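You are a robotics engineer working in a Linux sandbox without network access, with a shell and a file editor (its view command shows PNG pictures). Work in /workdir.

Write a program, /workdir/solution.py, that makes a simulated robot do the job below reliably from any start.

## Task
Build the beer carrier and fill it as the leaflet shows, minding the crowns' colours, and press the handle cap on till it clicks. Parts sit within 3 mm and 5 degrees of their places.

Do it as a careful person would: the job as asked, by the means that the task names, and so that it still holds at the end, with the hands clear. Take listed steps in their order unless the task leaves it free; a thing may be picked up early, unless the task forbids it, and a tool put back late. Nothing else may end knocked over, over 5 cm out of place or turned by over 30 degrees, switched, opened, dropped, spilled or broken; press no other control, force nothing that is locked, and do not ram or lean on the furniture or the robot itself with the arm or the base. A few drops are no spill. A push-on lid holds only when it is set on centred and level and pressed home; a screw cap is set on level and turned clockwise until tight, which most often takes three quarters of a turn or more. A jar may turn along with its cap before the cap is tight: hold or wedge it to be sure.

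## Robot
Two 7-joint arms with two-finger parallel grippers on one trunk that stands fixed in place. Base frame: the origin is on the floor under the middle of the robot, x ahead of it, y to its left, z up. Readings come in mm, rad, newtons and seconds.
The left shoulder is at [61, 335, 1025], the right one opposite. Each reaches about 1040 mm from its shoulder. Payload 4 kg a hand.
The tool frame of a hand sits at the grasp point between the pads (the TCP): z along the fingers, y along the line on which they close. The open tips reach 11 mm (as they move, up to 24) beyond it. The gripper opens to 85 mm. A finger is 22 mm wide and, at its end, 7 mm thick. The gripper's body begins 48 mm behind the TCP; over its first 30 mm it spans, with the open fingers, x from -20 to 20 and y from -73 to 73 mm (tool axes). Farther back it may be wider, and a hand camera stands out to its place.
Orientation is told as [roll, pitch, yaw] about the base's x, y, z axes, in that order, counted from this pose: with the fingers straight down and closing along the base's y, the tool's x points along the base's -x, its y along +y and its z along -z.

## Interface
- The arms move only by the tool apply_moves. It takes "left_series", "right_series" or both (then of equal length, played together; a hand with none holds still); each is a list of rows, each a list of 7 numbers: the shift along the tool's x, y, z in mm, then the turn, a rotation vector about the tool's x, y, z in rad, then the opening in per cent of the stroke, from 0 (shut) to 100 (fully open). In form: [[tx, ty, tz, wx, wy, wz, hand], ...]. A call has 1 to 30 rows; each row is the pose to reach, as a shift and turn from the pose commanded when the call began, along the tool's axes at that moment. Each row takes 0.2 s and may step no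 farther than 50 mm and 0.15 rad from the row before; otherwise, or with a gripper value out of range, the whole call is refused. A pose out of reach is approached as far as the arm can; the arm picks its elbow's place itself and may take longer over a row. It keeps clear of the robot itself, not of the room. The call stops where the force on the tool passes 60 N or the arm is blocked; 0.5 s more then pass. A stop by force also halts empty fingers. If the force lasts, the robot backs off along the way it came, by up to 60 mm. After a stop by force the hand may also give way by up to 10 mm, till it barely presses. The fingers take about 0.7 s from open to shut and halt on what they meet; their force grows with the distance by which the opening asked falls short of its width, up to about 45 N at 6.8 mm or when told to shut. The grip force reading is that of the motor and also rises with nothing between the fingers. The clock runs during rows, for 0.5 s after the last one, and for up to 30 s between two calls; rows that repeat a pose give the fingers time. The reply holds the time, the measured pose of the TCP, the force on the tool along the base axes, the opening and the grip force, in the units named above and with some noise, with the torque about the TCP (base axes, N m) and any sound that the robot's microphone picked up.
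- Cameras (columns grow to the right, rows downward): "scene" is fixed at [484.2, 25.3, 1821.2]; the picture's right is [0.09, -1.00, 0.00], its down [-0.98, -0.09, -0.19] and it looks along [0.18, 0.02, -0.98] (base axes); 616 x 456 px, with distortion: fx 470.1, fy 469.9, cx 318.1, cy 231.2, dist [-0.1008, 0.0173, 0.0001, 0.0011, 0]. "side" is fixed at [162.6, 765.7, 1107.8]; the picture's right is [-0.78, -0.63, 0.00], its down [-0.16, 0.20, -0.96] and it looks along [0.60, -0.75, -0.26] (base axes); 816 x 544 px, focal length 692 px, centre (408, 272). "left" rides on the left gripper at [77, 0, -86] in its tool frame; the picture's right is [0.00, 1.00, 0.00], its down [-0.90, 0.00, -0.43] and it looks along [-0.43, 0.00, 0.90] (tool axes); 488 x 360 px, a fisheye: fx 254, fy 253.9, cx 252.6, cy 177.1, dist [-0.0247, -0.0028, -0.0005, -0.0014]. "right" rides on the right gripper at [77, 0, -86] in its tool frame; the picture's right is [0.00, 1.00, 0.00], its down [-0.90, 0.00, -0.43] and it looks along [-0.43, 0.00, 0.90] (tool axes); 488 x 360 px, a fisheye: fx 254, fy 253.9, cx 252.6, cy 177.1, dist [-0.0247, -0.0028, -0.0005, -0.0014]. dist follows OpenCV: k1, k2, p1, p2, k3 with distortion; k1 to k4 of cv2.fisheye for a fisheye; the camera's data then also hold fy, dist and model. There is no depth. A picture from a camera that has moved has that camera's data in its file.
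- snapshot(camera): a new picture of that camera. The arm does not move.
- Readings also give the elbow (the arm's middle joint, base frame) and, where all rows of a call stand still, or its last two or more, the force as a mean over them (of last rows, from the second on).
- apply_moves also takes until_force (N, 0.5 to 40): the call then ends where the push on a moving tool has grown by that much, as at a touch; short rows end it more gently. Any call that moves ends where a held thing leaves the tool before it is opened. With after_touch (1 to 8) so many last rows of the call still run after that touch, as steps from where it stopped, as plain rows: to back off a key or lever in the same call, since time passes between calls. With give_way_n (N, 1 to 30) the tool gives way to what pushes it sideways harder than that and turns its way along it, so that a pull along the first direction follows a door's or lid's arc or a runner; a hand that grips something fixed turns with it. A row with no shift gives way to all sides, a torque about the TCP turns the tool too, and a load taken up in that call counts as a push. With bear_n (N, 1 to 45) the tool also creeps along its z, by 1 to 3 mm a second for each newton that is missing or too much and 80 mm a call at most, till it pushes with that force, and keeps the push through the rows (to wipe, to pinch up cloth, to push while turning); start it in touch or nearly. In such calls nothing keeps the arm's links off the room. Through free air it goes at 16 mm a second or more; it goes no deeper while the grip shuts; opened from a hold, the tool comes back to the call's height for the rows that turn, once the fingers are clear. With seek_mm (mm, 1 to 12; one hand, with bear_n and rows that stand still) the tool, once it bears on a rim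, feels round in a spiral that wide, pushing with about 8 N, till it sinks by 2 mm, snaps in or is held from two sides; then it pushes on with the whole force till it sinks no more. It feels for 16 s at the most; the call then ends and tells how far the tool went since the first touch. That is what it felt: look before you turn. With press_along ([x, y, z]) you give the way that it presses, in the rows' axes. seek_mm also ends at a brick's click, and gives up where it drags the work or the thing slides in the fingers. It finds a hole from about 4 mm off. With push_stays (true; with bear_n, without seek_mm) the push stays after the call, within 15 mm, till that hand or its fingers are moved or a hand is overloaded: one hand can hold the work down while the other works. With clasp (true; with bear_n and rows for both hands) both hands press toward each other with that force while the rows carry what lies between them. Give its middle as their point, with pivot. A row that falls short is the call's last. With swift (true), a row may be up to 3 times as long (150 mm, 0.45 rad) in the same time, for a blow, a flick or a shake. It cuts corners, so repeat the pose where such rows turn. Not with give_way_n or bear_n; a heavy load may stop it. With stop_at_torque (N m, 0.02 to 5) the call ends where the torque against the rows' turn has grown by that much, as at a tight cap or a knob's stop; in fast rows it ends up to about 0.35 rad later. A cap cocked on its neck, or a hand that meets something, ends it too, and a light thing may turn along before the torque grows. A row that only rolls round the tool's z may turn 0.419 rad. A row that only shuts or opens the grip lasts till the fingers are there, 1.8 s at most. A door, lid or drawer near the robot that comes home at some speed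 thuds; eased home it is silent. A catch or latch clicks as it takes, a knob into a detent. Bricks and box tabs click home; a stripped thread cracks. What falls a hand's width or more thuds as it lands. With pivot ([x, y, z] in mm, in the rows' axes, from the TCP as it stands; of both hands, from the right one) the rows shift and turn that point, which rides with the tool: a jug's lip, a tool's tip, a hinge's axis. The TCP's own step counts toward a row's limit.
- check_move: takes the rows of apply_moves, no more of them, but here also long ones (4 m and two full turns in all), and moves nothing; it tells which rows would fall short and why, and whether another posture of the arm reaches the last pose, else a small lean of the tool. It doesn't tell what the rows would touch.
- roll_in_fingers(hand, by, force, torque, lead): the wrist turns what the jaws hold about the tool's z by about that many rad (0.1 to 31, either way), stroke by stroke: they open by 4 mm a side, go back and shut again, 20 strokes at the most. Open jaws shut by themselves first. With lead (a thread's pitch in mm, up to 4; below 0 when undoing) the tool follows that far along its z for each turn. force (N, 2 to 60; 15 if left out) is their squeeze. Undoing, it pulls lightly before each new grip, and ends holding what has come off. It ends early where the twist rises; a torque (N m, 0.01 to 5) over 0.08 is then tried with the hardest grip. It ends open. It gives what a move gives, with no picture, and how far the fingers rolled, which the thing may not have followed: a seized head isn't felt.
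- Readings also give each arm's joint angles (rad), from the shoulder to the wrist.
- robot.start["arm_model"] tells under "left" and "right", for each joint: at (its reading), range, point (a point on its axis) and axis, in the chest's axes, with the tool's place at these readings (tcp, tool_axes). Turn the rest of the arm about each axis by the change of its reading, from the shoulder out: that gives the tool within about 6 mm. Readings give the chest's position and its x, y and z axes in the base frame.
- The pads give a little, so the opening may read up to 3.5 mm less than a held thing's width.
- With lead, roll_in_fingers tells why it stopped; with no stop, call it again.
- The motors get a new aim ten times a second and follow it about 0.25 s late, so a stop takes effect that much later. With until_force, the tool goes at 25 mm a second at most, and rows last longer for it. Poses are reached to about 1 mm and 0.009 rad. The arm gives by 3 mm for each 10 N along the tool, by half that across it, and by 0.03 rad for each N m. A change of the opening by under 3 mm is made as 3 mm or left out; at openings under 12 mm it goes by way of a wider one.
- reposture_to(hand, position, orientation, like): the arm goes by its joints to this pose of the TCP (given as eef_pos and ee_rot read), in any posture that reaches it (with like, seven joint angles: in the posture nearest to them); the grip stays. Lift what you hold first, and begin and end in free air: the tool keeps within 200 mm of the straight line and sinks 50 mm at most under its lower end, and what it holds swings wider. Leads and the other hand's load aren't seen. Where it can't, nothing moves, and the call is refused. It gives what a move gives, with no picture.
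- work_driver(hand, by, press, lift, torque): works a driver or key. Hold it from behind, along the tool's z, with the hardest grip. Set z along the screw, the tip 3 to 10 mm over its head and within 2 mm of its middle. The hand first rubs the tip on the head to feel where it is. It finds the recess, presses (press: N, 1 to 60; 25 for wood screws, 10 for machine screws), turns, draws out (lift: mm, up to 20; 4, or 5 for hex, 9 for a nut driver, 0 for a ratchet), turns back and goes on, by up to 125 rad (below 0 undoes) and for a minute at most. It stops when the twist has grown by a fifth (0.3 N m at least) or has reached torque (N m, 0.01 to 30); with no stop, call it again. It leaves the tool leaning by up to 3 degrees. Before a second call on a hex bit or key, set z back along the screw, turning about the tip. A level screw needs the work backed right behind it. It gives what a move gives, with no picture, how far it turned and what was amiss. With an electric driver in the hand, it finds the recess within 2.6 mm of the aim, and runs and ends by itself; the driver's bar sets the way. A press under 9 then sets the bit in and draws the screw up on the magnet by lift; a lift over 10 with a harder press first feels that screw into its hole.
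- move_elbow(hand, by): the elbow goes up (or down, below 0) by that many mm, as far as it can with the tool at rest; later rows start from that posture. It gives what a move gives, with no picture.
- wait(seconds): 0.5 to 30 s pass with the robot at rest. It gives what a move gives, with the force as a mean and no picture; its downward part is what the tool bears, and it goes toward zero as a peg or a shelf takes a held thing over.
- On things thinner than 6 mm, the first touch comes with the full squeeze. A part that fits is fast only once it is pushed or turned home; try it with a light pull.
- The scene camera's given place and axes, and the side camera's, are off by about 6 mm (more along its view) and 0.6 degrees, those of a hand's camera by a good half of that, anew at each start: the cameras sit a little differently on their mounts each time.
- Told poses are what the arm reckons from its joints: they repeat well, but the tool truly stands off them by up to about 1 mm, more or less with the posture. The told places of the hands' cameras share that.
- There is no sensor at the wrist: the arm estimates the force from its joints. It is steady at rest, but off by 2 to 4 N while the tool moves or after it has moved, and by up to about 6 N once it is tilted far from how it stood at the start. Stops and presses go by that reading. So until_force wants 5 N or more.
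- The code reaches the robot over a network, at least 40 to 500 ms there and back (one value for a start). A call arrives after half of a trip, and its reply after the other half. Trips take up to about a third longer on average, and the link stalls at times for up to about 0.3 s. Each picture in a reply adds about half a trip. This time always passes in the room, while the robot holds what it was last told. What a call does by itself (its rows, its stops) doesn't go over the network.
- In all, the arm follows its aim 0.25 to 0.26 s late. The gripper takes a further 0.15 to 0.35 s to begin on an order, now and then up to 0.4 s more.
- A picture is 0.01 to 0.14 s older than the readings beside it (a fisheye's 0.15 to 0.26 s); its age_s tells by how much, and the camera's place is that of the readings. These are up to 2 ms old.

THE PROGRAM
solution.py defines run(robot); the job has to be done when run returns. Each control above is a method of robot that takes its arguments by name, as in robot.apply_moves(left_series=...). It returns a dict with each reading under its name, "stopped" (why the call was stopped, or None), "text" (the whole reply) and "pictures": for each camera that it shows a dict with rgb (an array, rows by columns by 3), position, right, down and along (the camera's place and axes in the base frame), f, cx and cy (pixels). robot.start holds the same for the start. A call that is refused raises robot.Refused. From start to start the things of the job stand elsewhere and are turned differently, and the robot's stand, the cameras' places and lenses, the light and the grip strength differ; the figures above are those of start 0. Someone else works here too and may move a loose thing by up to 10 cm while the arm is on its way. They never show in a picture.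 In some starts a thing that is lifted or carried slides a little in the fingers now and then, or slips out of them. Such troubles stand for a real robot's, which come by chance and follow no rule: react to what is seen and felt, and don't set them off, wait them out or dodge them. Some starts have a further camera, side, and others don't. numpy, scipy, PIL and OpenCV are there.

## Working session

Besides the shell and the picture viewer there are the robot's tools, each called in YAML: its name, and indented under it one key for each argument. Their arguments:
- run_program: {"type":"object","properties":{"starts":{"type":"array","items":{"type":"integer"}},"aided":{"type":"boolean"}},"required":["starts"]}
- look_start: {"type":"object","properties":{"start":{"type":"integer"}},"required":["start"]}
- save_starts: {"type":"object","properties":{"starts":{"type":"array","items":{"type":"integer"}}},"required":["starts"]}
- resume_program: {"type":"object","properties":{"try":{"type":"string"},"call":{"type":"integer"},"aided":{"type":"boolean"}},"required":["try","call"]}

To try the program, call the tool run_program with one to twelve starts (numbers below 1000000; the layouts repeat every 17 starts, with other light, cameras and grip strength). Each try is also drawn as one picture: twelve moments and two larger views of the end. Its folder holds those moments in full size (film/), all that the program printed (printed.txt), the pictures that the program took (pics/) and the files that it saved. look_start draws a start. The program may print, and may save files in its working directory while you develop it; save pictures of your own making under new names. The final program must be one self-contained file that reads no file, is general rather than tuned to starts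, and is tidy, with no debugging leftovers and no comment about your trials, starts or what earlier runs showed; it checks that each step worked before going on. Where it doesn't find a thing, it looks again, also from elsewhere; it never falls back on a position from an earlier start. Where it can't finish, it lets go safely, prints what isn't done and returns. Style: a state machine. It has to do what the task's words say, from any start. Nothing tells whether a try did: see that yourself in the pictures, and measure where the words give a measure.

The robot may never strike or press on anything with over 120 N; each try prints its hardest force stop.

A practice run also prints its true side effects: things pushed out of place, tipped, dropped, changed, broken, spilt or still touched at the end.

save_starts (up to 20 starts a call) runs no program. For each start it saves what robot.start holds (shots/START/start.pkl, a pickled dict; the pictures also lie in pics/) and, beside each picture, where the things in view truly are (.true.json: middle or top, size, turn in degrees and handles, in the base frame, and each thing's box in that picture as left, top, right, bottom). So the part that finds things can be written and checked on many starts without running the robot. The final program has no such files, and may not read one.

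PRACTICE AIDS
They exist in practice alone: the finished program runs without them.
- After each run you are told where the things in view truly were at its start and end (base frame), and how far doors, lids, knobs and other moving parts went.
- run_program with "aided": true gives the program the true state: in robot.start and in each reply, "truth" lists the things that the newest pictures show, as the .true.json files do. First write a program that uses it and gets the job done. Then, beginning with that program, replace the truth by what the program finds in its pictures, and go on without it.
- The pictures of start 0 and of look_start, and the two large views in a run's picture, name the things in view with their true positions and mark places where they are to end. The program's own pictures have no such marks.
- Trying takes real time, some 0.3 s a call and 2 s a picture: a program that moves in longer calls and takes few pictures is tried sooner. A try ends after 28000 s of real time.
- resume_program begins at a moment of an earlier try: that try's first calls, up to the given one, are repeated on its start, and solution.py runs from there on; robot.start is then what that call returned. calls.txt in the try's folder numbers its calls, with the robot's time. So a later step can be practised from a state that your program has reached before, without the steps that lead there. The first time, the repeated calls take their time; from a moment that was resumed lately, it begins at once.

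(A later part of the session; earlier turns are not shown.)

```bash
cd /workdir; sed -n 330,600p dev/p8_job.py; cat dev/harness.py; cat solution.py
```

```text
        self.close_on(arm, grasp, self.plan.grip.width)
        slide = offset(arm.tool, grasp) * (1, 0, 1, 0, 1, 0)
        part.rest_on(arm.hand, nudge(slide) @ inverse(self.grip), IN_HAND, self.grip)
        part.pose, arm.held, arm.width = part.expected, part, arm.gap

    def fetch(self):
        arm, part, grip = self.arm, self.part, self.plan.grip
        self.stop_pressing(arm)
        arm.open_to(grip.width + part.kind.slack)
        part.relabel(part.kind.symmetries[self.bring(arm, self.ways_from(part, grip), None, [part], self.plan.margin - 0.5)])
        view = self.rig.view(arm)
        self.scene.follow([view], part.anchor or part)
        if self.scene.match([view], [part]) < 0.3:
            raise Lost(part)
        self.origin, self.grip = part.pose, grip.tool
        self.take(view.mounted @ inverse(view.pose) @ part.pose @ grip.tool)
        if not arm.line(shift(z=part.kind.lift) @ arm.aim, step=8, until_force=30):
            raise Trouble(f"the {part.name} does not come up")
        return State.CARRY

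    def carry(self):
        index = self.bring(self.arm, self.ways_in(self.step, self.part.seat), margin=self.plan.margin - 1 - self.tries)
        self.part.relabel(inverse(self.part.kind.symmetries[index]))
        return State.ALIGN

    def hand_at(self, place):
        """The hand's pose that puts its part at a place in the floor's frame."""
        return self.scene.floor.pose @ place @ inverse(self.part.seat)

    def post_helper(self, target=None):
        """Bring the other hand to where it holds the floor, or where it sees the part and its seat."""
        helper, kind, floor = self.arm.other, self.step.kind, self.scene.floor
        if kind is PANELS:
            self.press_floor(helper)
        elif helper.held is None:
            self.stop_pressing(helper)
            helper.open_to(85)
            x, y, z = self.step.seat[:3, 3]
            middle, distance, azimuth, tilt = {
                "peg": ((x, y, 30), 190, 28 * np.sign(-y), 75), "bottle": ((x, y / 2, 140), 290, -30, 80),
                "handle": ((0, 90, HANDLE_Z), 190, 20, 70),
                "cross divider": ((0, y, 110), 240, 42, 70)}.get(kind.name, ((0, 0, 100), 240, 15, 75))
            azimuth += heading(floor.pose) + (0, -20, 20)[self.tries % 3]
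            with contextlib.suppress(NoWay):
                helper.travel(self.viewpoints(apply(floor.pose, target or middle), distance, azimuth, tilt), margin=15)

    def watch(self):
        """Bring the carrier and the held part up to date from both hands' pictures."""
        views = [self.rig.view(arm) for arm in self.rig.arms]
        self.part.hints = self.part.slips()
        self.scene.follow(views, *self.in_sight(), trust=0.5 if self.tries else 1.0)

    def in_sight(self):
        return [self.part] if self.step.aside else [self.scene.floor, self.part]

    def approach(self, place):
        goal = self.hand_at(place)
        if not np.allclose(goal, self.arm.aim, atol=0.002) and not self.arm.line(goal, step=5, until_force=10):
            raise Trouble(f"the {self.part.name} met something on its way")

    def align(self):
        looks = (0,) * bool(self.tries) + self.step.looks
        for index, place in enumerate(self.step.way[:-1]):
            if index:
                self.approach(place)
            if index in looks:
                if index == looks[0]:
                    self.post_helper()
                self.watch()
                self.approach(place)
        if self.step.aside:
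            return State.LOWER
        return {"end panel": State.SLIDE_ON, "handle": State.THREAD, "cap": State.PRESS_CAP}.get(self.part.name, State.LOWER)

    def short_of_seat(self):
        return apply(inverse(self.scene.floor.pose), self.part.pose[:3, 3]) - self.step.seat[:3, 3]

    def touch_down(self, place, step):
        """Lower the part to a place, and further if it has not met anything by then; tells how high it stays."""
        for depth in (3.5, 8, 14, 22):
            went = self.arm.line(self.hand_at(shift(z=-depth) @ place), step=step, until_force=10)
            height = self.short_of_seat()[2]
            if not went or height > 1.5 - depth:
                return height
        raise Trouble(f"the {self.part.name} meets nothing to stand on")

    def slide_on(self):
        arm, seat = self.arm, self.step.seat
        outward = np.sign(seat[1, 3])
        height = self.touch_down(shift(y=42 * outward) @ seat, 1.2)
        self.part.put(shift(z=-height) @ self.part.pose)
        if abs(height) > 2.5:
            raise Trouble("the end panel does not meet the table where it should")
        arm.line(self.hand_at(shift(0, 41 * outward, 0.2) @ seat))
        arm.line(self.hand_at(shift(0, -8 * outward, 0.2) @ seat), step=2.5, until_force=10)
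        if self.short_of_seat()[1] * outward > 0:
            raise Trouble("the end panel does not slide home")
        arm.line(self.hand_at(shift(0, -1.5 * outward, 0.2) @ seat), step=2)
        return State.RELEASE

    def lower(self):
        if self.touch_down(self.step.seat, 2.5) > (30 if self.step.aside else self.step.kind.engaged):
            raise Trouble(f"the {self.part.name} does not go down into its seat")
        if self.step.aside:
            self.arm.line(shift(z=(self.arm.tool - self.arm.aim)[2, 3]) @ self.arm.aim)
        return State.RELEASE

    def thread(self):
        arm, seat = self.arm, self.step.seat
        for out in (42, 0):
            arm.line(self.hand_at(shift(y=out) @ seat), step=4, until_force=9)
            if self.short_of_seat()[1] > out + 2.5:
                raise Trouble("the handle does not go through")
            if out:
                self.post_helper((0, -80, HANDLE_Z))
                self.watch()
                arm.line(self.hand_at(shift(y=out) @ seat))
        self.step.part, self.tries = self.part, 0
        return State.CHOOSE

    def squeeze(self, overtravel):
        """Press towards the handle bit by bit till the cap snaps; tells whether it did.

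        The hand on the knob makes up for its own give, and so keeps the handle still."""
        arm, backer, snaps = self.arm, self.arm.other, self.rig.snaps
        inward, held_at = self.scene.floor.pose[:3, 1], backer.tool[:3, 3]
        home = (self.hand_at(self.step.seat))[:3, 3]
        arm.line(self.hand_at(shift(y=-3) @ self.step.seat), step=1.5, until_force=8)
        for _ in range(30):
            if self.rig.snaps > snaps or abs(arm.force @ inward) > 50 or (arm.tool[:3, 3] - home) @ inward > overtravel:
                break
            give = (backer.tool[:3, 3] - held_at) @ inward
            self.rig.together({arm: shift(*2.5 * inward) @ arm.aim, backer: shift(*-(give + 0.8) * inward) @ backer.aim})
        self.rig.together({each: shift(*((each.tool - each.aim)[:3, 3] @ inward) * inward) @ each.aim for each in self.rig.arms})
        return self.rig.snaps > snaps

    def press_cap(self):
        if self.squeeze(5.5):
            return State.RELEASE
        return self.note("the cap has not clicked", State.PUSH_CAP)

    def push_cap(self):
        """The grip was too weak for the cap: push it home with the shut fingertips."""
        arm, cap = self.arm, self.part
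        arm.held = None
        arm.open_to(self.plan.grip.width + cap.kind.slack)
        arm.line(arm.aim @ shift(z=-35), step=8)
        arm.open_to(0)
        cap.seat = shift(z=tip_reach(0) + 11.5 + cap.solid.box[1, 2]) @ pose(rotation=cap.seat[:3, :3])
        arm.line(self.hand_at(shift(y=-10) @ self.step.seat), step=2, until_force=8)
        snapped = self.squeeze(6.0)
        arm.line(arm.aim @ shift(z=-25), step=8)
        cap.rest_on(self.scene.floor, self.step.seat, FITTED).put(self.scene.floor.pose @ self.step.seat)
        self.felt, self.proofs = cap.pose, []
        if not snapped:
            raise Trouble("the cap does not click")
        return State.CHECK

    def let_go(self, arm, seat):
        """Open the hand and draw it back; its part is taken to be at a seat in the floor's frame."""
        part, arm.held = arm.held, None
        part.rest_on(self.scene.floor, seat, FITTED).put(self.scene.floor.pose @ seat)
        arm.open_to(arm.width + part.kind.slack)
        arm.line(arm.aim @ shift(z=-45), step=8)

    def release(self):
        self.grip, self.felt, self.proofs = self.part.pivot, self.part.pose, []
        self.let_go(self.arm, self.step.seat)
        return State.CHECK

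    def check(self):
        """Measure the part by itself against the carrier; before it counts as amiss, look from a second place."""
        scene, part, step = self.scene, self.part, self.step
        if self.proofs:
            self.post_helper()
        self.proofs += [self.rig.view(arm) for arm in self.rig.arms]
        seat = scene.floor.pose @ step.seat
        part.rest_on(None, seat, STANDING if step.aside else part.kind.play).put(seat)
        part.hints = [self.felt]
        try:
            scene.follow(self.proofs, *self.in_sight())
        except Lost:
            if len(self.proofs) > 4:
                raise
            return self.note(f"the {step.name} does not show in its place", State.CHECK)
        short = step.shortfall(inverse(scene.floor.pose) @ part.pose)
        if short > LEEWAY:
            return self.note(f"the {step.name} is {short:.1f} mm short of its seat", State.REGRIP if len(self.proofs) > 2 else State.CHECK)
        if step.aside:
            part.rest_on(None, level(part.pose, seat), STANDING)
        else:
            part.rest_on(scene.floor, step.seat, STANDING if part.kind is BOTTLES else FITTED)
        step.part, self.tries = part, 0
        return State.CHOOSE

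    def regrip(self):
        """Take hold of the part again where it is, to put it in anew."""
        self.take(self.part.pose @ self.grip)
        return State.BACK_OUT

    def back_out(self):
        """Take the part back along its way, to try again."""
        way = [self.hand_at(place) for place in self.step.way]
        gaps = [min(np.linalg.norm((t - self.arm.aim)[:3, 3]) for t in [a] + stations([a, b], 1.0)) for a, b in zip(way, way[1:])]
        self.arm.line(*way[int(np.argmin(gaps))::-1], step=5, until_force=25)
        return State.ALIGN

    def finish(self):
        """Let go of the handle, with its knob against the end panel."""
        for arm, step in itertools.product(self.rig.arms, self.steps):
            if arm.held is step.part and not step.aside:
                arm.line(self.scene.floor.pose @ step.seat @ inverse(step.part.seat), step=1.0, until_force=10)
                self.let_go(arm, step.seat)
        return State.INSPECT

    def inspect(self):
        """Look the carrier over from both sides, and take the hands away."""
        scene = self.scene
        for arm in self.rig.arms:
            arm.open_to(85)
        views = [self.look(arm, apply(scene.floor.pose, (0, 40 * arm.side, 140)), 330, -28 * arm.side, 62) for arm in self.rig.arms]
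        scene.follow(views, scene.floor)
        for step in self.steps:
            share, count = agreement(views, [step.part], scene.things)
            if count > 20 and share < 0.35 and not step.aside:
                print(f"The {step.name} does not show in its place.")
        for arm in self.rig.arms:
            self.park(arm)
        return State.END

    def give_up(self):
        """Set down what the hands hold, take them clear and tell what is not done."""
        for arm in self.rig.arms:
            with contextlib.suppress(Trouble, self.rig.robot.Refused):
                if self.busy(arm):
                    self.let_go(arm, inverse(self.scene.floor.pose) @ arm.held.pose)
                elif arm.held is not None:
                    self.put_back(arm)
                self.park(arm)
        print("Not done:", ", ".join(step.name for step in self.steps if step.part is None and not step.aside) or "the last look")
        return State.END

    def put_back(self, arm):
        """Lower the held part to where it was taken from."""
        part = arm.held
        grasps = [self.origin @ symmetry @ inverse(part.seat) for symmetry in part.kind.symmetries]
        index = self.bring(arm, [(0, [shift(z=part.kind.lift + 20) @ grasp, grasp]) for grasp in grasps], margin=-3)
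        arm.line(grasps[index], step=3, until_force=8)
        self.let_go(arm, inverse(self.scene.floor.pose) @ part.pose)


def run(robot):
    Job(robot).run()
"""Development wrapper: log to a file, checkpoints, overlays."""
import lib,time,io,traceback,sys,os
from lib import *
LOG=None
def log(*a): print(*a,file=LOG,flush=True)
class Spy:
    def __init__(s,robot,n=0): s.r=robot; s.start=robot.start; s.Refused=robot.Refused; s.n=n; s.last=robot.start; s.truth=None
    job=None
    def compare(s,bases):
        j=s.job; out=[]; own=[]
        for t in s.truths:
            kind=next((k for k in ('floor','end panel','side rail','cross divider','long divider','peg','bottle','cap','handle') if k in t['name']),None)
            mine=[p for p in j.scene.things if p.name==kind]
            if not mine or 'centre' not in t: continue
            miss,p=min(((np.array(t['centre'])-apply(p.pose,p.solid.box.mean(0)),p) for p in mine),key=lambda e:np.linalg.norm(e[0]))
            if np.linalg.norm(miss)>(3.5 if j.calibrated else 12): out.append(f"{t['name']} at {t['centre']} off {np.round(miss)} yaw {t.get('yaw')} tilt {t.get('tilt')}")
            if p in bases: own.append(f'{kind} {np.round(miss,1)}')
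        out=sorted(set(out))
        if own: log('  err',' ; '.join(sorted(set(own))))
        if out and out!=s.told: log(f'  TRUTH #{s.n}',' ; '.join(out)[:400])
        s.told=out
    truths=[]
    told=None
    def __getattr__(s,name):
        def f(**k):
            s.n+=1
            try: r=getattr(s.r,name)(**k)
            except s.Refused as e: log(f'  #{s.n} {name} REFUSED {e}'); raise
            if name=='snapshot':
                t=r.get('truth') or []; s.truths=s.truths+list(t['things'] if isinstance(t,dict) else t); return r
            s.truths=[]
            s.last=r
            for h in [k['hand']] if 'hand' in k else [h for h in('left','right') if h+'_series' in k]:
                ex=f"rows {len(k[h+'_series'])} {np.round(k[h+'_series'][-1][:3],1)}" if name=='apply_moves' else ''
                log(f"  #{s.n} {name[:5]} {h[0]} t{r['time_s']:.0f}",np.round(r[h+'_eef_pos'],1),'F',r[h+'_wrist_force'],'M',r[h+'_moment'],'gap',round(r[h+'_finger_gap'],1),ex,{a:b for a,b in k.items() if np.isscalar(b) and a!='hand'} or '','STOP '+r['stopped'][:90] if r['stopped'] else '')
            for l in r['text'].split('\n'):
                if l.strip() and not l.startswith(('left_','right_','time_s','chest','stopped in row')) and 'allow a turn' not in l: log('     |',l[:200])
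            return r
        return f
def table():
    t={k:v for k,v in vars(lib).items() if isinstance(v,(Solid,Kind))}
    return t
class P(pickle.Pickler):
    def persistent_id(s,o):
        if isinstance(o,Spy): return 'robot'
        if isinstance(o,(Solid,Kind)):
            for k,v in s.t.items():
                if v is o: return k
def dump(o,path):
    with open(path,'wb') as f: p=P(f); p.t=table(); p.dump(o)
def load(path,robot=None):
    class U(pickle.Unpickler):
        def persistent_load(s,k): return robot if k=='robot' else getattr(lib,k)
    with open(path,'rb') as f: return U(f).load()
def slim(views):
    for v in views: v.__dict__.pop('ridges',None)
View.__getstate__=lambda s:{k:(v.astype(np.uint8) if k=='image' else v) for k,v in s.__dict__.items() if k not in('linear','ridges')}
def _set(s,d): s.__dict__.update(d); s.image=s.image.astype(np.float32); s.linear=(s.image/255)**GAMMA
View.__setstate__=_set
Solid.__getstate__=lambda s:{k:v for k,v in s.__dict__.items() if k not in('edges','skin')}
def strip(job):
    job.rig.reading={k:v for k,v in job.rig.reading.items() if k not in('pictures',)}
def fmt(six): return f'[{six[0]:.1f} {six[1]:.1f} {six[2]:.1f} | '+' '.join(f'{np.degrees(a):.1f}' for a in six[3:])+']'
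def go(robot,resume=None,until=None):
    global LOG
    LOG=open('log.txt','w'); os.makedirs('ck',exist_ok=True); os.makedirs('fit',exist_ok=True)
    spy=Spy(robot)
    if resume:
        job=load(f'/workdir/runs/{resume[0]}/ck/{resume[1]:04d}.pkl',spy); spy.n=resume[1]
        old=job.steps; job.steps=leaflet_steps()
        if job.plan: job.plan=job.plan._replace(grip=min(job.plan.part.kind.grips,key=lambda g:np.abs(g.tool-job.plan.grip.tool).sum()))
        for a,b in zip(old,job.steps): b.part=a.part
        if job.plan and job.plan.step in old: job.plan=job.plan._replace(step=job.steps[old.index(job.plan.step)])
        fresh=Job.__new__(Job)
        try:
            robot.start.setdefault('arm_model',pickle.load(open('/workdir/shots/0/start.pkl','rb'))['arm_model'])
            Job.__init__(fresh,spy)
            for o,n in((job,fresh),(job.scene,fresh.scene),(job.rig,fresh.rig),(job.rig.left,fresh.rig.left),(job.rig.right,fresh.rig.right)):
                for k,v in vars(n).items(): vars(o).setdefault(k,v)
        except Exception as e: log('no defaults',e)
    else: job=Job(spy)
    spy.job=job
    follow=Scene.follow; count=[0]
    def spy_follow(sc,views,*bases,**k):
        count[0]+=1; tag=f'{spy.n:04d}_{count[0]}'; strip(job); sc.truth=spy.truths; dump((sc,views,bases,k),f'fit/{tag}.pkl'); before=[b.pose for b in bases]; t=time.process_time()
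        try: return follow(sc,views,*bases,**k)
        finally:
            log(f'  FIT {tag}',' ; '.join(f'{b.name} moved {fmt(offset(p@b.pivot,b.pose@b.pivot))} '+' '.join('%.2f/%d'%agreement([v],b.family,sc.things) for v in views) for b,p in zip(bases,before)),f'cpu {time.process_time()-t:.1f}'); spy.compare(bases)
    Scene.follow=spy_follow
    short=Job.short_of_seat
    def spy_short(s): r=short(s); log('  short',r); return r
    Job.short_of_seat=spy_short
    lib.print=lambda *a:(log('PRINT',*a),print(*a))
    try:
        while job.state is not State.END:
            strip(job); dump(job,f'ck/{spy.n:04d}.pkl') if not os.path.exists(f'ck/{spy.n:04d}.pkl') else None
            if until and until(job): break
            st=job.state; log(f'== {st.value} @{spy.n} t{spy.last["time_s"]:.0f}',job.plan.step.name if job.plan and st is not State.CHOOSE else '')
            job.advance()
            if st is State.CHOOSE and job.state is State.FETCH and job.plan: log('  plan',job.step.name,job.arm.name,'part',job.scene.parts.index(job.part),'grip',[g is job.plan.grip for g in job.part.kind.grips].index(True),f'cost {job.plan.cost:.1f}')
            if st is State.CALIBRATE: log('  mounts',*[fmt(offset(np.eye(4),m)) for m in (a.mount.pose for a in job.rig.arms)],'floor',show(job.scene.floor.pose))
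            if st is State.INSPECT: log('  final',' '.join(f'{s.kind.name[:3]}{np.round((inverse(job.scene.floor.pose)@s.part.pose)[:3,3]-s.seat[:3,3],1)}' for s in job.steps if not s.aside))
            if st is State.CHECK: log('  placed',job.step.name,fmt(offset(job.scene.floor.pose@job.step.seat,job.part.pose)),'floor',show(job.scene.floor.pose))
    except Exception:
        log(traceback.format_exc()); print(traceback.format_exc()[-600:])
    print('done',sum(s.part is not None for s in job.steps),'of',len(job.steps))
    return job
import sys; sys.path.insert(0,'/workdir/dev')
import harness
def run(robot): harness.go(robot)
```

```bash
cd /workdir; cat dev/lg.sh; grep -v TRUTH runs/012_start21/log.txt | awk '/left end panel/{f=1} f' | cut -c1-210 | head -120
```

```text
#!/bin/bash
# lg.sh run : troubles and last state of each start
for d in /workdir/runs/$1*; do echo "--- $(basename $d): $(grep -c '^  placed' $d/log.txt) placed; $(grep '^==' $d/log.txt | tail -1)"; grep -E "PRINT|TRUTH|Traceback|Error|REFUSED|^     \|" $d/log.txt | cut -c1-${2:-200} | awk '!s[$0]++' | head -${3:-14}; done
  plan left end panel left part 0 grip 1 cost 0.5
== fetch @137 t332 left end panel
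  #138 repos l t336 [ 571.   195.2 1141.3] F [-0.5, 0.8, 0.4] M [-0.35, -0.26, 0.11] gap 21.6   
  #139 repos l t339 [ 693.7  462.8 1028. ] F [-0.2, 0.6, 0.4] M [-0.21, -0.07, 0.0] gap 21.6   
  FIT 0141_22 rack moved [0.3 0.1 0.0 | 0.0 -0.0 0.0] 0.96/856 cpu 0.3
  #142 apply l t343 [711.3 463.4 980.6] F [-0.7, 1.2, 0.9] M [-0.37, -0.13, 0.13] gap 21.6 rows 9 [ 0.5 -0.3 50. ] {'until_force': 12} 
  #143 apply l t345 [711.  463.5 981.1] F [-0.9, 1.2, 1.2] M [-0.36, 0.03, 0.11] gap 8.8 rows 2 [0. 0. 0.]  
  #144 apply l t348 [ 711.7  464.1 1026.8] F [0.8, 0.0, -1.4] M [-0.22, 0.0, 0.14] gap 8.8 rows 6 [ 15.4   0.1 -42.3] {'until_force': 30} 
== carry @144 t348 left end panel
  #145 repos l t350 [ 586.1  317.5 1140.3] F [1.9, 0.0, -2.1] M [-0.25, 0.14, 0.21] gap 8.8   
  #146 repos l t352 [ 580.5  170.5 1064.3] F [1.1, 1.1, -0.4] M [-0.37, 0.26, 0.18] gap 8.8   
  #147 repos l t354 [ 580.5  170.5 1013.5] F [-0.5, 0.8, 0.1] M [-0.32, -0.05, -0.03] gap 8.8   
== align @147 t354 left end panel
  #148 apply l t356 [580.9 170.9 985.9] F [0.7, 1.4, -1.2] M [-0.35, 0.21, 0.21] gap 8.8 rows 6 [-9.5 -0.  26.3] {'until_force': 10} 
  FIT 0151_23 floor moved [0.7 0.1 0.5 | 0.0 0.0 0.0] 0.94/235 0.98/179 ; end panel moved [-2.6 -0.1 -0.7 | 0.4 0.9 0.1] 0.91/112 0.56/39 cpu 0.6
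  err end panel [-1.5 -0.2 -0.1] ; floor [-0.3 -0.7 -1. ]
  #152 apply l t360 [583.3 170.2 986.6] F [-0.7, 1.4, -1.0] M [-0.47, 0.05, -0.03] gap 8.8 rows 1 [3.4 0.1 0.5] {'until_force': 10} 
  #153 apply l t361 [584.2 170.3 973.6] F [-0.4, 2.4, 0.1] M [-0.48, -0.12, -0.07] gap 8.8 rows 3 [-4.2 -0.1 12.3] {'until_force': 10} 
== slide_on @153 t361 left end panel
  #154 apply l t363 [583.7 170.  973.3] F [-3.2, 2.3, 7.8] M [-0.42, 0.01, -0.09] gap 8.8 rows 4 [-1.5 -0.   4.3] {'until_force': 10} 
  short [ 1.02 41.29  0.4 ]
  #155 apply l t364 [583.8 169.3 973.4] F [-1.3, 1.8, 1.0] M [-0.24, -0.32, 0.02] gap 8.8 rows 1 [ 1.3  1.  -3.9]  
  #156 apply l t369 [584.8 129.2 971.9] F [0.0, 9.4, -0.6] M [1.51, 0.04, -0.01] gap 11.7 rows 20 [-0.1 49.   0.3] {'until_force': 10} 
  short [-0.57 15.88 -0.83]
PRINT slide_on: the end panel does not slide home
== back_out @156 t369 left end panel
  #157 apply l t373 [ 584.5  170.6 1015.2] F [1.0, 1.1, -2.0] M [-0.37, 0.01, 0.09] gap 8.8 rows 20 [ 13.6 -49.7 -39.9] {'until_force': 25} 
== align @157 t373 left end panel
  FIT 0160_24 floor moved [2.4 -6.2 1.3 | 0.0 -0.0 0.2] 0.95/255 0.63/177 ; end panel moved [1.2 -0.0 -0.2 | 0.0 -0.8 -0.2] 1.00/114 0.74/39 cpu 0.9
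  err end panel [-0.3  0.3 -0.9] ; floor [-1.6 -0.4 -2.3]
  #161 apply l t378 [ 584.6  164.2 1016.2] F [0.9, 1.3, -2.6] M [-0.32, 0.1, 0.15] gap 8.8 rows 2 [ 0.9  6.5 -0.5] {'until_force': 10} 
  #162 apply l t380 [584.5 163.6 987.5] F [0.9, 0.2, -1.1] M [-0.32, 0.15, 0.12] gap 8.8 rows 6 [-9.5 -0.2 26.4] {'until_force': 10} 
  FIT 0165_25 floor moved [-0.1 -0.4 -0.1 | 0.0 -0.0 0.1] 0.97/245 0.61/177 ; end panel moved [-0.3 -0.1 -0.2 | 0.0 -0.6 -0.1] 0.92/112 0.84/37 cpu 0.7
  err end panel [ 1.4  0.1 -1.2] ; floor [-1.5 -0.  -2.2]
  #166 apply l t384 [584.7 163.5 988. ] F [0.5, 0.2, -0.4] M [-0.35, 0.1, 0.02] gap 8.8 rows 1 [-0.1  0.6  0.1] {'until_force': 10} 
  #167 apply l t385 [584.3 163.6 974.3] F [1.2, 0.6, 0.3] M [-0.43, 0.14, 0.07] gap 8.8 rows 3 [-4.5 -0.1 12.2] {'until_force': 10} 
== slide_on @167 t385 left end panel
  #168 apply l t387 [585.  163.4 973.1] F [1.0, 0.8, 4.2] M [-0.32, 0.3, 0.06] gap 8.8 rows 4 [-1.6 -0.   4.2] {'until_force': 10} 
  short [-1.35 42.22 -0.89]
  #169 apply l t388 [584.3 161.9 973.4] F [1.3, 0.2, 2.0] M [-0.17, 0.13, 0.05] gap 8.8 rows 1 [ 1.   1.  -2.6]  
  #170 apply l t392 [584.2 130.  972.1] F [0.8, -0.1, 0.2] M [0.01, -0.04, 0.14] gap 8.8 rows 20 [ 0.2 49.   0.4] {'until_force': 10} STOP stopped in row 18 (left hand): the force on the tool changed by as much
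  short [-1.88 25.91 -0.26]
PRINT slide_on: the end panel does not slide home
== back_out @170 t392 left end panel
  #171 apply l t396 [ 584.9  160.9 1015.9] F [-1.0, 1.3, -3.6] M [-0.43, -0.1, 0.07] gap 8.8 rows 16 [ 14.4 -33.3 -39.4] {'until_force': 25} 
== align @171 t396 left end panel
  FIT 0174_26 floor moved [0.6 -6.9 0.1 | 0.0 0.1 -0.1] 0.93/262 0.46/180 ; end panel moved [-0.3 -0.0 1.7 | -0.3 0.2 0.2] 1.00/114 0.81/32 cpu 0.6
  err end panel [-0.5  0.  -0.1] ; floor [-1.2  0.9 -2.3]
  #175 apply l t400 [ 585.1  153.7 1016.5] F [-0.2, 0.7, -1.0] M [-0.34, 0.07, 0.2] gap 8.8 rows 2 [ 1.6  7.1 -1.4] {'until_force': 10} 
  #176 apply l t402 [585.7 155.5 988.4] F [0.0, 0.0, -2.0] M [-0.19, -0.2, 0.21] gap 8.8 rows 6 [-9.6 -0.  26.3] {'until_force': 10} 
  FIT 0179_27 floor moved [-0.7 -0.4 0.6 | 0.1 0.0 -0.1] 0.98/251 0.51/183 ; end panel moved [0.4 -0.1 -0.3 | -0.0 -0.8 0.0] 0.96/112 0.98/45 cpu 0.6
  err end panel [ 1.  -0.2 -1.2] ; floor [-0.5  1.4 -2.9]
  #180 apply l t406 [584.5 153.9 989.7] F [0.9, 0.3, -1.3] M [-0.18, -0.03, 0.13] gap 8.8 rows 1 [-0.3  1.1 -0.7] {'until_force': 10} 
  #181 apply l t408 [585.  155.2 976. ] F [-0.2, -0.5, 0.1] M [-0.21, -0.03, 0.24] gap 8.8 rows 3 [-4.6 -0.  12.1] {'until_force': 10} 
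== slide_on @181 t408 left end panel
  #182 apply l t409 [585.8 155.7 973.1] F [0.5, -0.6, 0.9] M [-0.21, 0.03, 0.13] gap 8.8 rows 4 [-1.6 -0.   4.2] {'until_force': 10} 
  short [-0.83 57.43 -1.93]
  #183 apply l t410 [584.6 154.7 973. ] F [0.2, 0.8, -0.4] M [-0.33, 0.04, -0.04] gap 8.8 rows 1 [ 0.6  1.1 -1.7]  
  #184 apply l t415 [585.5 106.3 971.9] F [1.4, 3.2, 2.3] M [0.29, 0.28, -0.08] gap 9.1 rows 20 [-0.1 49.   0.1] {'until_force': 10} 
  short [ 0.24 12.53 -0.62]
PRINT slide_on: the end panel does not slide home
== back_out @184 t415 left end panel
  #185 apply l t420 [ 585.8  152.  1016.6] F [0.2, -0.8, -1.0] M [-0.19, 0.08, 0.24] gap 8.8 rows 20 [ 15.  -49.9 -39.1] {'until_force': 25} 
== align @185 t420 left end panel
  FIT 0188_28 floor moved [0.6 -0.1 -0.3 | -0.0 -0.0 -0.1] 0.95/264 0.56/181 ; end panel moved [0.2 0.0 1.5 | -0.2 -0.6 -0.0] 1.00/112 0.83/42 cpu 0.8
  err end panel [ 0.4  0.2 -1.3] ; floor [-1.1  0.4 -2.6]
  #189 apply l t424 [ 585.1  151.9 1016.4] F [-0.1, 0.0, -1.5] M [-0.26, 0.03, 0.13] gap 8.8 rows 1 [ 0.4  0.  -1. ] {'until_force': 10} 
  #190 apply l t426 [584.4 154.3 988.4] F [1.7, -0.2, -2.3] M [-0.19, 0.25, 0.26] gap 8.8 rows 6 [-10.3   0.   26. ] {'until_force': 10} 
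  FIT 0193_29 floor moved [-0.7 0.2 -1.5 | 0.1 -0.0 -0.1] 0.98/247 0.80/183 ; end panel moved [-0.9 -0.1 0.3 | 0.1 0.3 0.0] 1.00/113 0.91/45 cpu 0.8
  err end panel [ 0.3 -0.3 -0.6] ; floor [-0.4  0.2 -1.1]
  #194 apply l t430 [584.7 154.2 988.3] F [2.0, -0.4, -2.3] M [-0.16, 0.27, 0.28] gap 8.8 rows 1 [-0.1  0.3  0.7] {'until_force': 10} 
  #195 apply l t431 [585.  155.2 974.8] F [0.9, 0.1, -1.4] M [-0.16, 0.12, 0.11] gap 8.8 rows 3 [-4.7 -0.  12.1] {'until_force': 10} 
== slide_on @195 t431 left end panel
  #196 apply l t433 [585.6 154.9 972.7] F [1.7, -0.2, 3.6] M [-0.21, 0.06, 0.11] gap 8.8 rows 4 [-1.6 -0.   4.2] {'until_force': 10} 
  short [ 0.59 56.81 -0.83]
  #197 apply l t435 [585.5 153.8 973.8] F [1.0, 0.5, -0.1] M [-0.06, 0.2, 0.17] gap 8.8 rows 1 [ 1.   1.1 -2.7]  
  #198 apply l t440 [585.4 105.  972. ] F [0.5, 2.7, 3.4] M [0.15, 0.22, -0.04] gap 9.1 rows 20 [-0.1 49.  -0. ] {'until_force': 10} 
  short [ 0.2   9.93 -0.16]
PRINT slide_on: the end panel does not slide home
== back_out @198 t440 left end panel
  #199 apply l t445 [ 585.7  152.5 1014.5] F [1.2, 0.0, -2.9] M [-0.27, 0.07, 0.11] gap 8.8 rows 20 [ 15.2 -50.  -39. ] {'until_force': 25} 
== align @199 t445 left end panel
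  FIT 0202_30 floor moved [-0.2 1.0 -0.1 | -0.1 -0.0 0.2] 0.98/262 0.96/183 ; end panel moved [-0.7 -0.1 0.3 | -0.0 -0.1 0.1] 1.00/112 1.00/44 cpu 0.3
  err end panel [ 0.3 -0.7 -0.9] ; floor [-0.1 -0.8 -1. ]
  #203 apply l t449 [ 584.4  153.2 1015.6] F [0.8, -0.1, -2.2] M [-0.24, 0.07, 0.14] gap 8.8 rows 1 [-0.2 -1.3 -0.3] {'until_force': 10} 
  #204 apply l t451 [585.1 155.1 987.5] F [1.7, -1.0, -0.1] M [-0.06, 0.33, 0.29] gap 8.8 rows 6 [-10.2  -0.   26.1] {'until_force': 10} 
  FIT 0207_31 floor moved [0.2 -0.3 -0.2 | -0.0 0.0 -0.0] 0.97/247 0.95/183 ; end panel moved [-0.2 -0.1 0.7 | 0.0 0.2 0.0] 0.99/113 0.90/51 cpu 0.3
  err end panel [ 0.5 -0.4 -0.1] ; floor [-0.3 -0.5 -0.8]
  #208 apply l t454 [585.1 154.9 987.7] F [1.7, -1.1, -0.1] M [-0.07, 0.32, 0.27] gap 8.8 rows 1 [ 0.4  0.3 -0.4] {'until_force': 10} 
  #209 apply l t456 [585. 156. 975.] F [-0.9, 1.2, -0.3] M [-0.29, -0.22, -0.03] gap 8.8 rows 3 [-4.7 -0.  12.1] {'until_force': 10} 
== slide_on @209 t456 left end panel
  #210 apply l t457 [584.5 155.6 972.3] F [-1.3, 0.1, 3.5] M [-0.01, -0.04, 0.12] gap 8.8 rows 4 [-1.6 -0.   4.2] {'until_force': 10} 
  short [ 0.05 57.09 -1.05]
  #211 apply l t458 [585.6 154.8 972.9] F [-0.4, 0.9, 1.2] M [-0.03, -0.12, 0.09] gap 8.8 rows 1 [ 0.9  1.1 -2.5]  
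  #212 apply l t463 [585.1 107.2 971.4] F [0.0, 3.0, 4.2] M [0.52, 0.12, -0.11] gap 9.1 rows 20 [-0.1 49.  -0. ] {'until_force': 10} 
  short [-0.38 13.46 -0.29]
PRINT slide_on: the end panel does not slide home
== back_out @212 t463 left end panel
  #213 apply l t468 [ 584.6  153.2 1015. ] F [-0.2, 0.0, -2.3] M [-0.2, -0.13, 0.05] gap 8.8 rows 20 [ 15.2 -50.  -39. ] {'until_force': 25} 
== align @213 t468 left end panel
  FIT 0216_32 floor moved [-0.3 0.4 0.0 | -0.0 -0.0 0.2] 0.97/263 0.97/182 ; end panel moved [-0.1 -0.0 0.6 | 0.0 0.2 0.0] 1.00/113 1.00/41 cpu 0.3
  err end panel [ 0.5 -0.9 -0.2] ; floor [ 0.  -0.9 -0.9]
  #217 apply l t471 [ 584.6  153.2 1015.4] F [0.2, 0.3, -2.2] M [-0.2, -0.11, 0.11] gap 8.8 rows 1 [-0.6 -0.5 -0.8] {'until_force': 10} 
  #218 apply l t474 [584.4 155.2 988. ] F [0.1, 1.0, 0.5] M [-0.38, 0.14, 0.11] gap 8.8 rows 6 [-10.   -0.   26.2] {'until_force': 10} 
  FIT 0221_33 floor moved [0.1 -0.3 -0.0 | -0.0 -0.0 -0.0] 0.97/247 0.98/183 ; end panel moved [-0.4 -0.1 0.3 | -0.1 -0.0 0.1] 1.00/111 0.96/52 cpu 0.3
  err end panel [ 0.7 -0.8  0.3] ; floor [-0.1 -0.5 -0.8]
  #222 apply l t477 [584.5 155.2 987.4] F [0.4, 1.5, 0.1] M [-0.45, 0.13, 0.08] gap 8.8 rows 1 [ 0.5  0.3 -0.2] {'until_force': 10} 
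  #223 apply l t478 [584.6 155.4 975.1] F [0.5, 2.2, -0.4] M [-0.48, -0.05, 0.14] gap 8.8 rows 3 [-4.6 -0.  12.1] {'until_force': 10} 
== slide_on @223 t478 left end panel
  #224 apply l t480 [584.8 155.8 972.6] F [-1.1, 2.1, 3.9] M [-0.46, 0.0, 0.19] gap 8.8 rows 4 [-1.6 -0.   4.2] {'until_force': 10} 
  short [-0.37 56.96 -0.6 ]
  #225 apply l t481 [584.9 154.7 972.6] F [0.2, 1.8, -0.7] M [-0.43, 0.04, 0.09] gap 8.8 rows 1 [ 1.1  1.  -2.9]  
  #226 apply l t486 [584.8 106.  971.8] F [1.3, 2.5, 2.9] M [0.32, 0.37, 0.16] gap 9.1 rows 20 [-0.2 49.  -0.1] {'until_force': 10} 
  short [-0.43 10.62 -0.36]
PRINT slide_on: the end panel does not slide home
== back_out @226 t486 left end panel
  #227 apply l t491 [ 584.5  152.9 1015.9] F [1.0, -0.8, -1.5] M [-0.08, 0.18, 0.07] gap 8.8 rows 20 [ 15.1 -50.  -39. ] {'until_force': 25} 
== align @227 t491 left end panel
  FIT 0230_34 floor moved [-0.3 0.8 0.1 | -0.0 -0.0 0.2] 0.98/263 0.95/182 ; end panel moved [0.1 0.0 0.4 | -0.0 -0.1 0.1] 1.00/112 1.00/39 cpu 0.2
  err end panel [ 0.8 -0.6 -0.1] ; floor [ 0.2 -1.4 -1. ]
```

```bash
cd /workdir/dev; cat fv.py; cat fc.py; cat fn.py; cat lib.py; grep -v TRUTH ../runs/012_start21/log.txt | cut -c1-200 | tail -22
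```

```text
"""python3 fv.py run tag... : redo the fit and draw it to v/a.png"""
import sys,glob
from harness import *
ims=[]
for tag in sys.argv[2:]:
    for f in sorted(glob.glob(f'/workdir/runs/{sys.argv[1]}*/fit/{int(tag):04d}_*.pkl'))[:1]:
        sc,views,bases,k=load(f); before=[b.pose for b in bases]
        try: sc.follow(views,*bases,**k)
        except Trouble as e: print(tag,e)
        print(tag,' ; '.join(f'{b.name} {fmt(offset(p@b.pivot,b.pose@b.pivot))} '+' '.join('%.2f/%d'%agreement([v],b.family,sc.things) for v in views) for b,p in zip(bases,before)))
        ims+=[draw(v,[t for b in bases for t in b.family],sc.things,2 if len(sys.argv)<5 else 1.3,label=f'{tag} {v.name}') for v in views]
sheet(ims,'/workdir/v/a.png',2 if len(sys.argv)<5 else 3)
"""python3 fc.py run tag... : redo the fit and draw crops round the held part"""
import sys,glob
from harness import *
ims=[]
for tag in sys.argv[2:]:
    f=sorted(glob.glob(f'/workdir/runs/{sys.argv[1]}*/fit/{int(tag):04d}_*.pkl'))[0]
    sc,views,bases,k=load(f); before=[b.pose for b in bases]
    try: sc.follow(views,*bases,**k)
    except Trouble as e: print(tag,e)
    print(tag,' ; '.join(f'{b.name} {fmt(offset(p@b.pivot,b.pose@b.pivot))} '+' '.join('%.2f/%d'%agreement([v],b.family,sc.things) for v in views) for b,p in zip(bases,before)))
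    b=bases[-1]
    for v in views:
        px=v.project(apply(b.pose,b.solid.skin[:,:3])); px=px[v.shows(px)]
        if not len(px): continue
        c=(px.min(0)+px.max(0))/2; r=max((px.max(0)-px.min(0)).max()/2+25,55); s=min(480/(2*r),5)
        im=np.pad(draw(v,[t for b_ in bases for t in b_.family],sc.things,s),((500,500),(500,500),(0,0))); x,y=(c*s+500).astype(int)
        im=im[y-240:y+240,x-240:x+240].copy(); cv2.putText(im,f'{tag} {v.name}',(5,18),0,.6,(0,255,255),2); ims.append(im)
sheet(ims,'/workdir/v/a.png',4)
"""python3 fn.py run:tag... : draw the held part where it was expected (floor fitted), brightened"""
import sys,glob
from harness import *
ims=[]
for a in sys.argv[1:]:
    run,tag=a.split(':')
    f=sorted(glob.glob(f'/workdir/runs/{run}/fit/{int(tag):04d}_*.pkl'))[0]
    sc,views,bases,k=load(f); sc.view_play=VIEW_PLAY; b=bases[-1]; P=b.pose
    if len(bases)>1: sc.fit(views,bases[:1],(6.,))
    for v in views:
        px=v.project(apply(b.pose,b.solid.skin[:,:3])); px=px[v.shows(px)]
        if not len(px): continue
        c=(px.min(0)+px.max(0))/2; r=max((px.max(0)-px.min(0)).max()/2+15,35); s=480/(2*r)
        g=np.stack(np.meshgrid(np.arange(480),np.arange(480)),-1); im=v.colours((g-240)/s+c)
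        im=np.clip((im/np.percentile(im,97))**.6*255,0,255).astype(np.uint8)[...,::-1].copy()
        m=EdgeMatch(v,b,sc.things)
        for p in m.pixels: cv2.circle(im,tuple(np.round((p-c)*s+240).astype(int).tolist()),2,(0,255,0),-1)
        cv2.putText(im,f'{a[4:]} {v.name}',(5,18),0,.6,(0,255,255),2); ims.append(im)
sheet(ims,'/workdir/v/a.png',4)
import glob,os
_d=os.path.dirname(os.path.abspath(__file__))
for _f in sorted(glob.glob(_d+'/p[0-9]_*.py')):
    exec(compile(open(_f).read(),_f,'exec'))
import pickle,json
np.set_printoptions(precision=2,suppress=True,linewidth=170)
def toolpose(st,n): return pose(st[n+'_eef_pos'],Rotation.from_euler('xyz',st[n+'_ee_rot']).as_matrix()@TOOL_AT_REST)
def logview(d,mounts=None):
    v=View(d['cam'],d,None if mounts is None else mounts.get(d['cam']))
    v.hands=[Thing(n,gripper_solid(round(d["state"][n+"_finger_gap"])),toolpose(d['state'],n)) for n in('left','right')]
    return v
def pngview(path,mounts=None):
    d=json.load(open(path[:-4]+'.json')); d['rgb']=cv2.imread(path)[...,::-1].copy()
    n=path[:-4].split('_')[-1]; v=View(d,None if mounts is None else mounts.get(n)); v.name=n
    if n in('left','right'):
        M=pose([77,0,-86],Rotation.from_matrix(np.array([[0,1,0],[-.9023,0,-.431],[-.431,0,.9023]]).T).as_matrix())
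        v.hands=[Thing(n,gripper_solid(85,2.5),v.told@inverse(M))]
    return v
def draw(view,things,scenery,scale=2,width=.9,label=''):
    im=cv2.resize(np.clip(view.image,0,255).astype(np.uint8)[...,::-1],None,fx=scale,fy=scale,interpolation=cv2.INTER_CUBIC)
    for m in matches_of([view],things,scenery):
        m.read_profiles(4)
        miss,w=m.nearest(np.zeros(m.count),width)
        for p,ww,o in zip(m.pixels,w,m.outline):
            c=tuple(int(round(x*8)) for x in (p+.5)*scale-.5)
            cv2.circle(im,c,8,((255,0,0) if o else (255,255,0)) if ww>.25 else ((0,0,255) if o else (255,0,255)),-1,cv2.LINE_AA,3)
    cv2.putText(im,label,(5,18),0,.6,(0,255,255),2)
    return im
def sheet(ims,out,cols):
    h=max(i.shape[0] for i in ims);w=max(i.shape[1] for i in ims)
    ims=[np.pad(i,((0,h-i.shape[0]),(0,w-i.shape[1]),(0,0))) for i in ims]
    while len(ims)%cols: ims.append(np.zeros_like(ims[0]))
    cv2.imwrite(out,np.vstack([np.hstack(ims[i:i+cols]) for i in range(0,len(ims),cols)]))
def show(t): 
    return f"{t[:3,3]} rpy {Rotation.from_matrix(t[:3,:3]).as_euler('xyz',degrees=True)}"
def ortho(view,T,xr,yr,ppm=5,grid=10,plane='xz',at=0):
    xs=np.arange(xr[0],xr[1],1/ppm); ys=np.arange(yr[1],yr[0],-1/ppm)
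    X,Y=np.meshgrid(xs,ys); Z=X*0+at
    P=np.stack({'xz':[X,Z,Y],'xy':[X,Y,Z],'yz':[Z,X,Y]}[plane],-1)
    im=np.ascontiguousarray(np.clip(view.colours(view.project(apply(T,P))),0,255).astype(np.uint8)[...,::-1])
    if grid:
        for x in np.arange(np.ceil(xr[0]/grid)*grid,xr[1],grid):
            for y in np.arange(np.ceil(yr[0]/grid)*grid,yr[1],grid):
                c=(int(round((x-xr[0])*ppm)),int(round((yr[1]-y)*ppm)))
                cv2.circle(im,c,1,(255,255,0) if x*y else (0,0,255),-1)
            cv2.putText(im,str(int(x)),(int((x-xr[0])*ppm)-10,12),0,.35,(0,255,255),1)
        for y in np.arange(np.ceil(yr[0]/grid)*grid,yr[1],grid): cv2.putText(im,str(int(y)),(0,int((yr[1]-y)*ppm)+4),0,.35,(0,255,255),1)
    return im
def why(arm,ways,gap=None,spare=(),margin=2.0,top=12):
    things=arm.obstacles(spare); hand=gripper_balls(round(arm.gap if gap is None else gap)); out=[]
    for i,(c,poses) in enumerate(ways):
        if not all(arm.kinematics.spans(t) for t in poses): out.append(f'{i}:span'); continue
        path=np.array([poses[0]]+stations(poses,12.)); b=placed(hand,path)
        r,n=min((t.clearance(b),t.name) for t in things)
        if r<margin: out.append(f'{i}:hand-{n} {r:.1f}'); continue
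        qs=arm.kinematics.postures(poses[0])[0]; best=None
        for q in qs:
            p=arm.follow(q,path)
            if p is None: continue
            b=arm.balls(p,gap,path); r2,n2=min([(t.clearance(b),t.name) for t in things]+[(arm.apart(b),'other')])
            if best is None or r2>best[0]: best=(r2,n2)
        out.append(f'{i}:ik({len(qs)})' if best is None else f'{i}:OK {best[0]:.0f} {best[1]}' if best[0]>=margin else f'{i}:arm-{best[1]} {best[0]:.0f}')
    if len(out)>top: out=[o for o in out if 'OK' in o][:top]+[o for o in out if 'OK' not in o and 'span' not in o][:top]
    return ' | '.join(out)
== align @241 t514 left end panel
  FIT 0244_36 floor moved [-0.3 1.6 0.2 | 0.0 -0.0 0.2] 0.98/261 0.93/182 ; end panel moved [-0.0 0.0 0.7 | -0.1 -0.2 0.1] 1.00/112 1.00/38 cpu 0.2
  err end panel [ 0.6 -1.4  0.2] ; end panel [ 0.6 -1.4 -0.8] ; floor [ 0.5 -0.4 -1.1]
  #245 apply l t517 [ 583.   154.6 1016.1] F [-1.7, 0.6, -1.3] M [-0.2, -0.26, 0.07] gap 8.8 rows 1 [-0.7 -1.6 -1.2] {'until_force': 10} 
  #246 apply l t519 [582.9 156.8 987.9] F [-0.2, 0.2, -0.7] M [-0.13, -0.02, 0.19] gap 8.8 rows 6 [-10.   -0.   26.1] {'until_force': 10} 
  FIT 0249_37 floor moved [0.0 -0.1 0.0 | 0.0 -0.0 -0.0] 0.97/246 0.97/183 ; end panel moved [-0.7 0.1 0.1 | 0.0 0.2 -0.0] 1.00/110 0.89/44 cpu 0.2
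  err end panel [ 0.6 -1.3 -0.4] ; floor [ 0.5 -0.3 -1.1]
  #250 apply l t522 [582.8 156.5 988.4] F [-0.2, 0.2, -0.6] M [-0.17, -0.01, 0.19] gap 8.8 rows 1 [ 0.8  0.1 -0.2] {'until_force': 10} 
  #251 apply l t524 [583.5 157.9 975.4] F [-0.8, 0.2, -0.7] M [-0.05, -0.04, 0.18] gap 8.8 rows 3 [-4.6 -0.  12.2] {'until_force': 10} 
== slide_on @251 t524 left end panel
  #252 apply l t525 [583.  157.7 972.3] F [-1.7, 1.1, 2.3] M [-0.21, -0.14, 0.14] gap 8.8 rows 4 [-1.6 -0.   4.2] {'until_force': 10} 
  short [ 0.08 57.47 -1.24]
  #253 apply l t527 [583.3 156.7 973.4] F [0.1, 1.1, -0.8] M [-0.27, 0.04, 0.1] gap 8.8 rows 1 [ 0.9  1.1 -2.3]  
  #254 apply l t531 [583.7 108.2 971.6] F [-0.9, 3.1, 3.2] M [0.22, 0.22, 0.08] gap 9.1 rows 20 [-0.3 49.  -0.1] {'until_force': 10} 
  short [-0.05 11.21 -0.26]
PRINT slide_on: the end panel does not slide home
== give_up @254 t531 left end panel
  #255 apply r t538 [573.3  22.7 816.2] F [1.6, -1.4, -0.8] M [0.14, 0.37, 0.08] gap 0.0 rows 2 [ 24.5   0.  -17.3]  
  #256 repos r t541 [352.6 -90.5 887. ] F [1.5, -1.7, -0.5] M [0.44, 0.33, 0.12] gap 0.0   
  #257 repos r t546 [ 369.8 -429.8 1100. ] F [0.6, 0.2, -0.1] M [0.12, 0.2, 0.15] gap 0.0   
  #258 repos r t564 [ 369.9 -429.6 1099.8] F [0.5, 0.2, -0.2] M [0.12, 0.18, 0.14] gap 0.0   
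PRINT Not done: left end panel, far right peg, near right peg, far left peg, near left peg, far side rail, near side rail, right cross divider, left cross divider, long divider, yellow bottle of the f
```

```bash
cd /workdir/dev; OMP_NUM_THREADS=1 python fv.py 012_start21 151 160; grep -n "allow a turn" ../runs/012_start21/*.txt | head -3; ls ../runs/012_start21
```

```text
151 floor [0.7 0.1 0.5 | 0.0 0.0 0.0] 0.94/235 0.98/179 ; end panel [-2.6 -0.1 -0.7 | 0.4 0.9 0.1] 0.91/112 0.56/39
calls.txt
ck
film
film.png
fit
log.txt
pics
printed.txt
solution.pyTraceback (most recent call last):
  File "/workdir/dev/fv.py", line 11, in <module>
    ims+=[draw(v,[t for b in bases for t in b.family],sc.things,2 if len(sys.argv)<5 else 1.3,label=f'{tag} {v.name}') for v in views]
                                                                                                             ^^^^^^
AttributeError: 'View' object has no attribute 'name'
```

View /workdir/v/a.png

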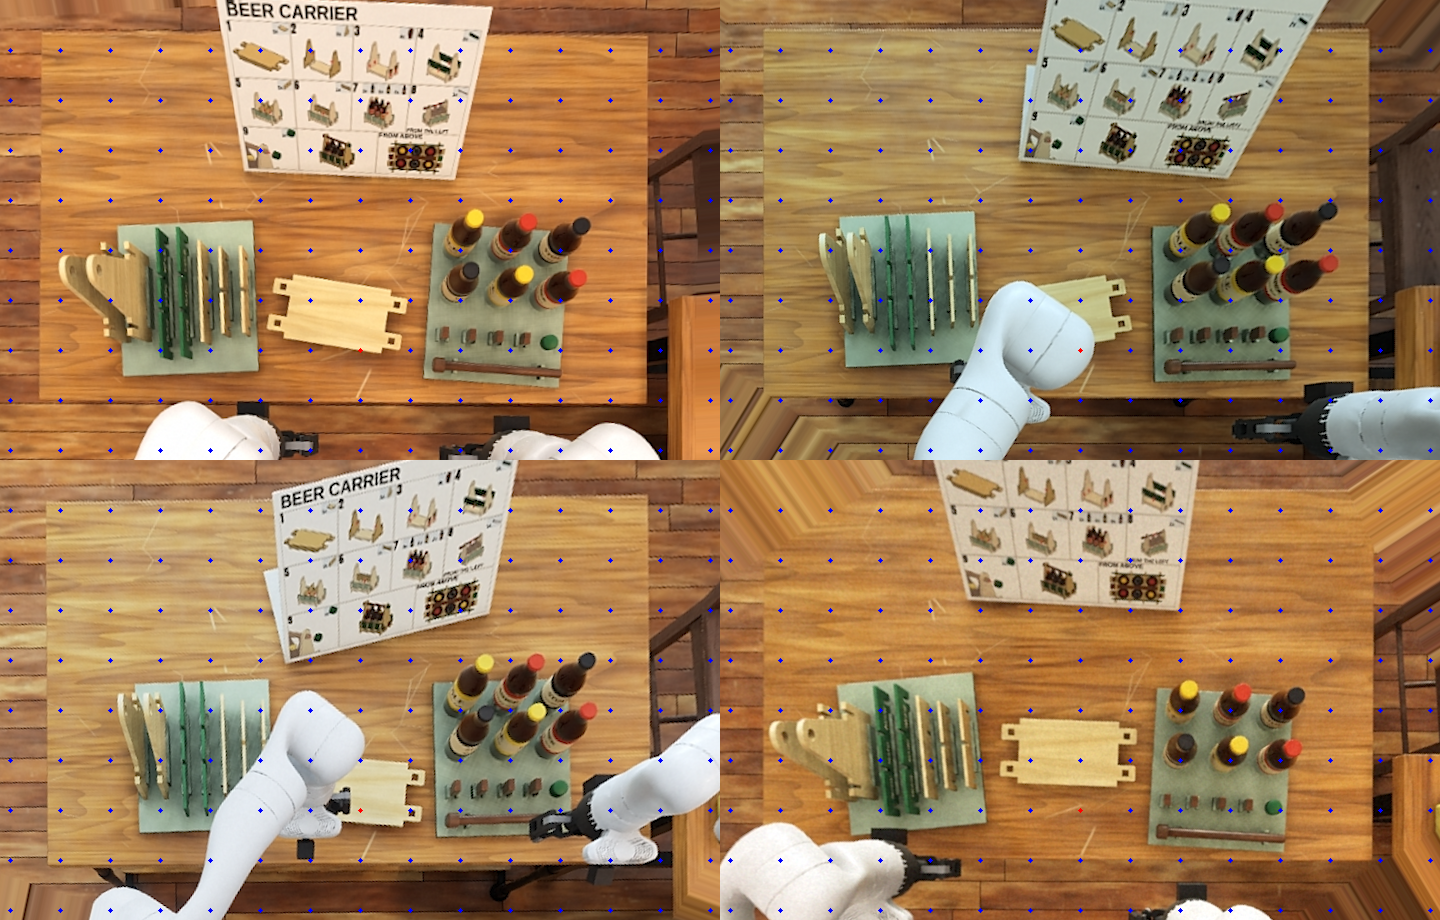

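```bash
cd /workdir/dev; sed -i "s/{v.name}/{\"LR\"[views.index(v)%2]}/" fv.py fc.py fn.py; sed -i "s/label=f'{tag} {\"LR\"/label=f'{tag} {\"LR\"/" fv.py; OMP_NUM_THREADS=1 python fv.py 012_start21 151 160
```

```text
151 floor [0.7 0.1 0.5 | 0.0 0.0 0.0] 0.94/235 0.98/179 ; end panel [-2.6 -0.1 -0.7 | 0.4 0.9 0.1] 0.91/112 0.56/39
160 floor [2.4 -6.2 1.3 | 0.0 -0.0 0.2] 0.95/255 0.63/177 ; end panel [1.2 -0.0 -0.2 | 0.0 -0.8 -0.2] 1.00/114 0.74/39
```

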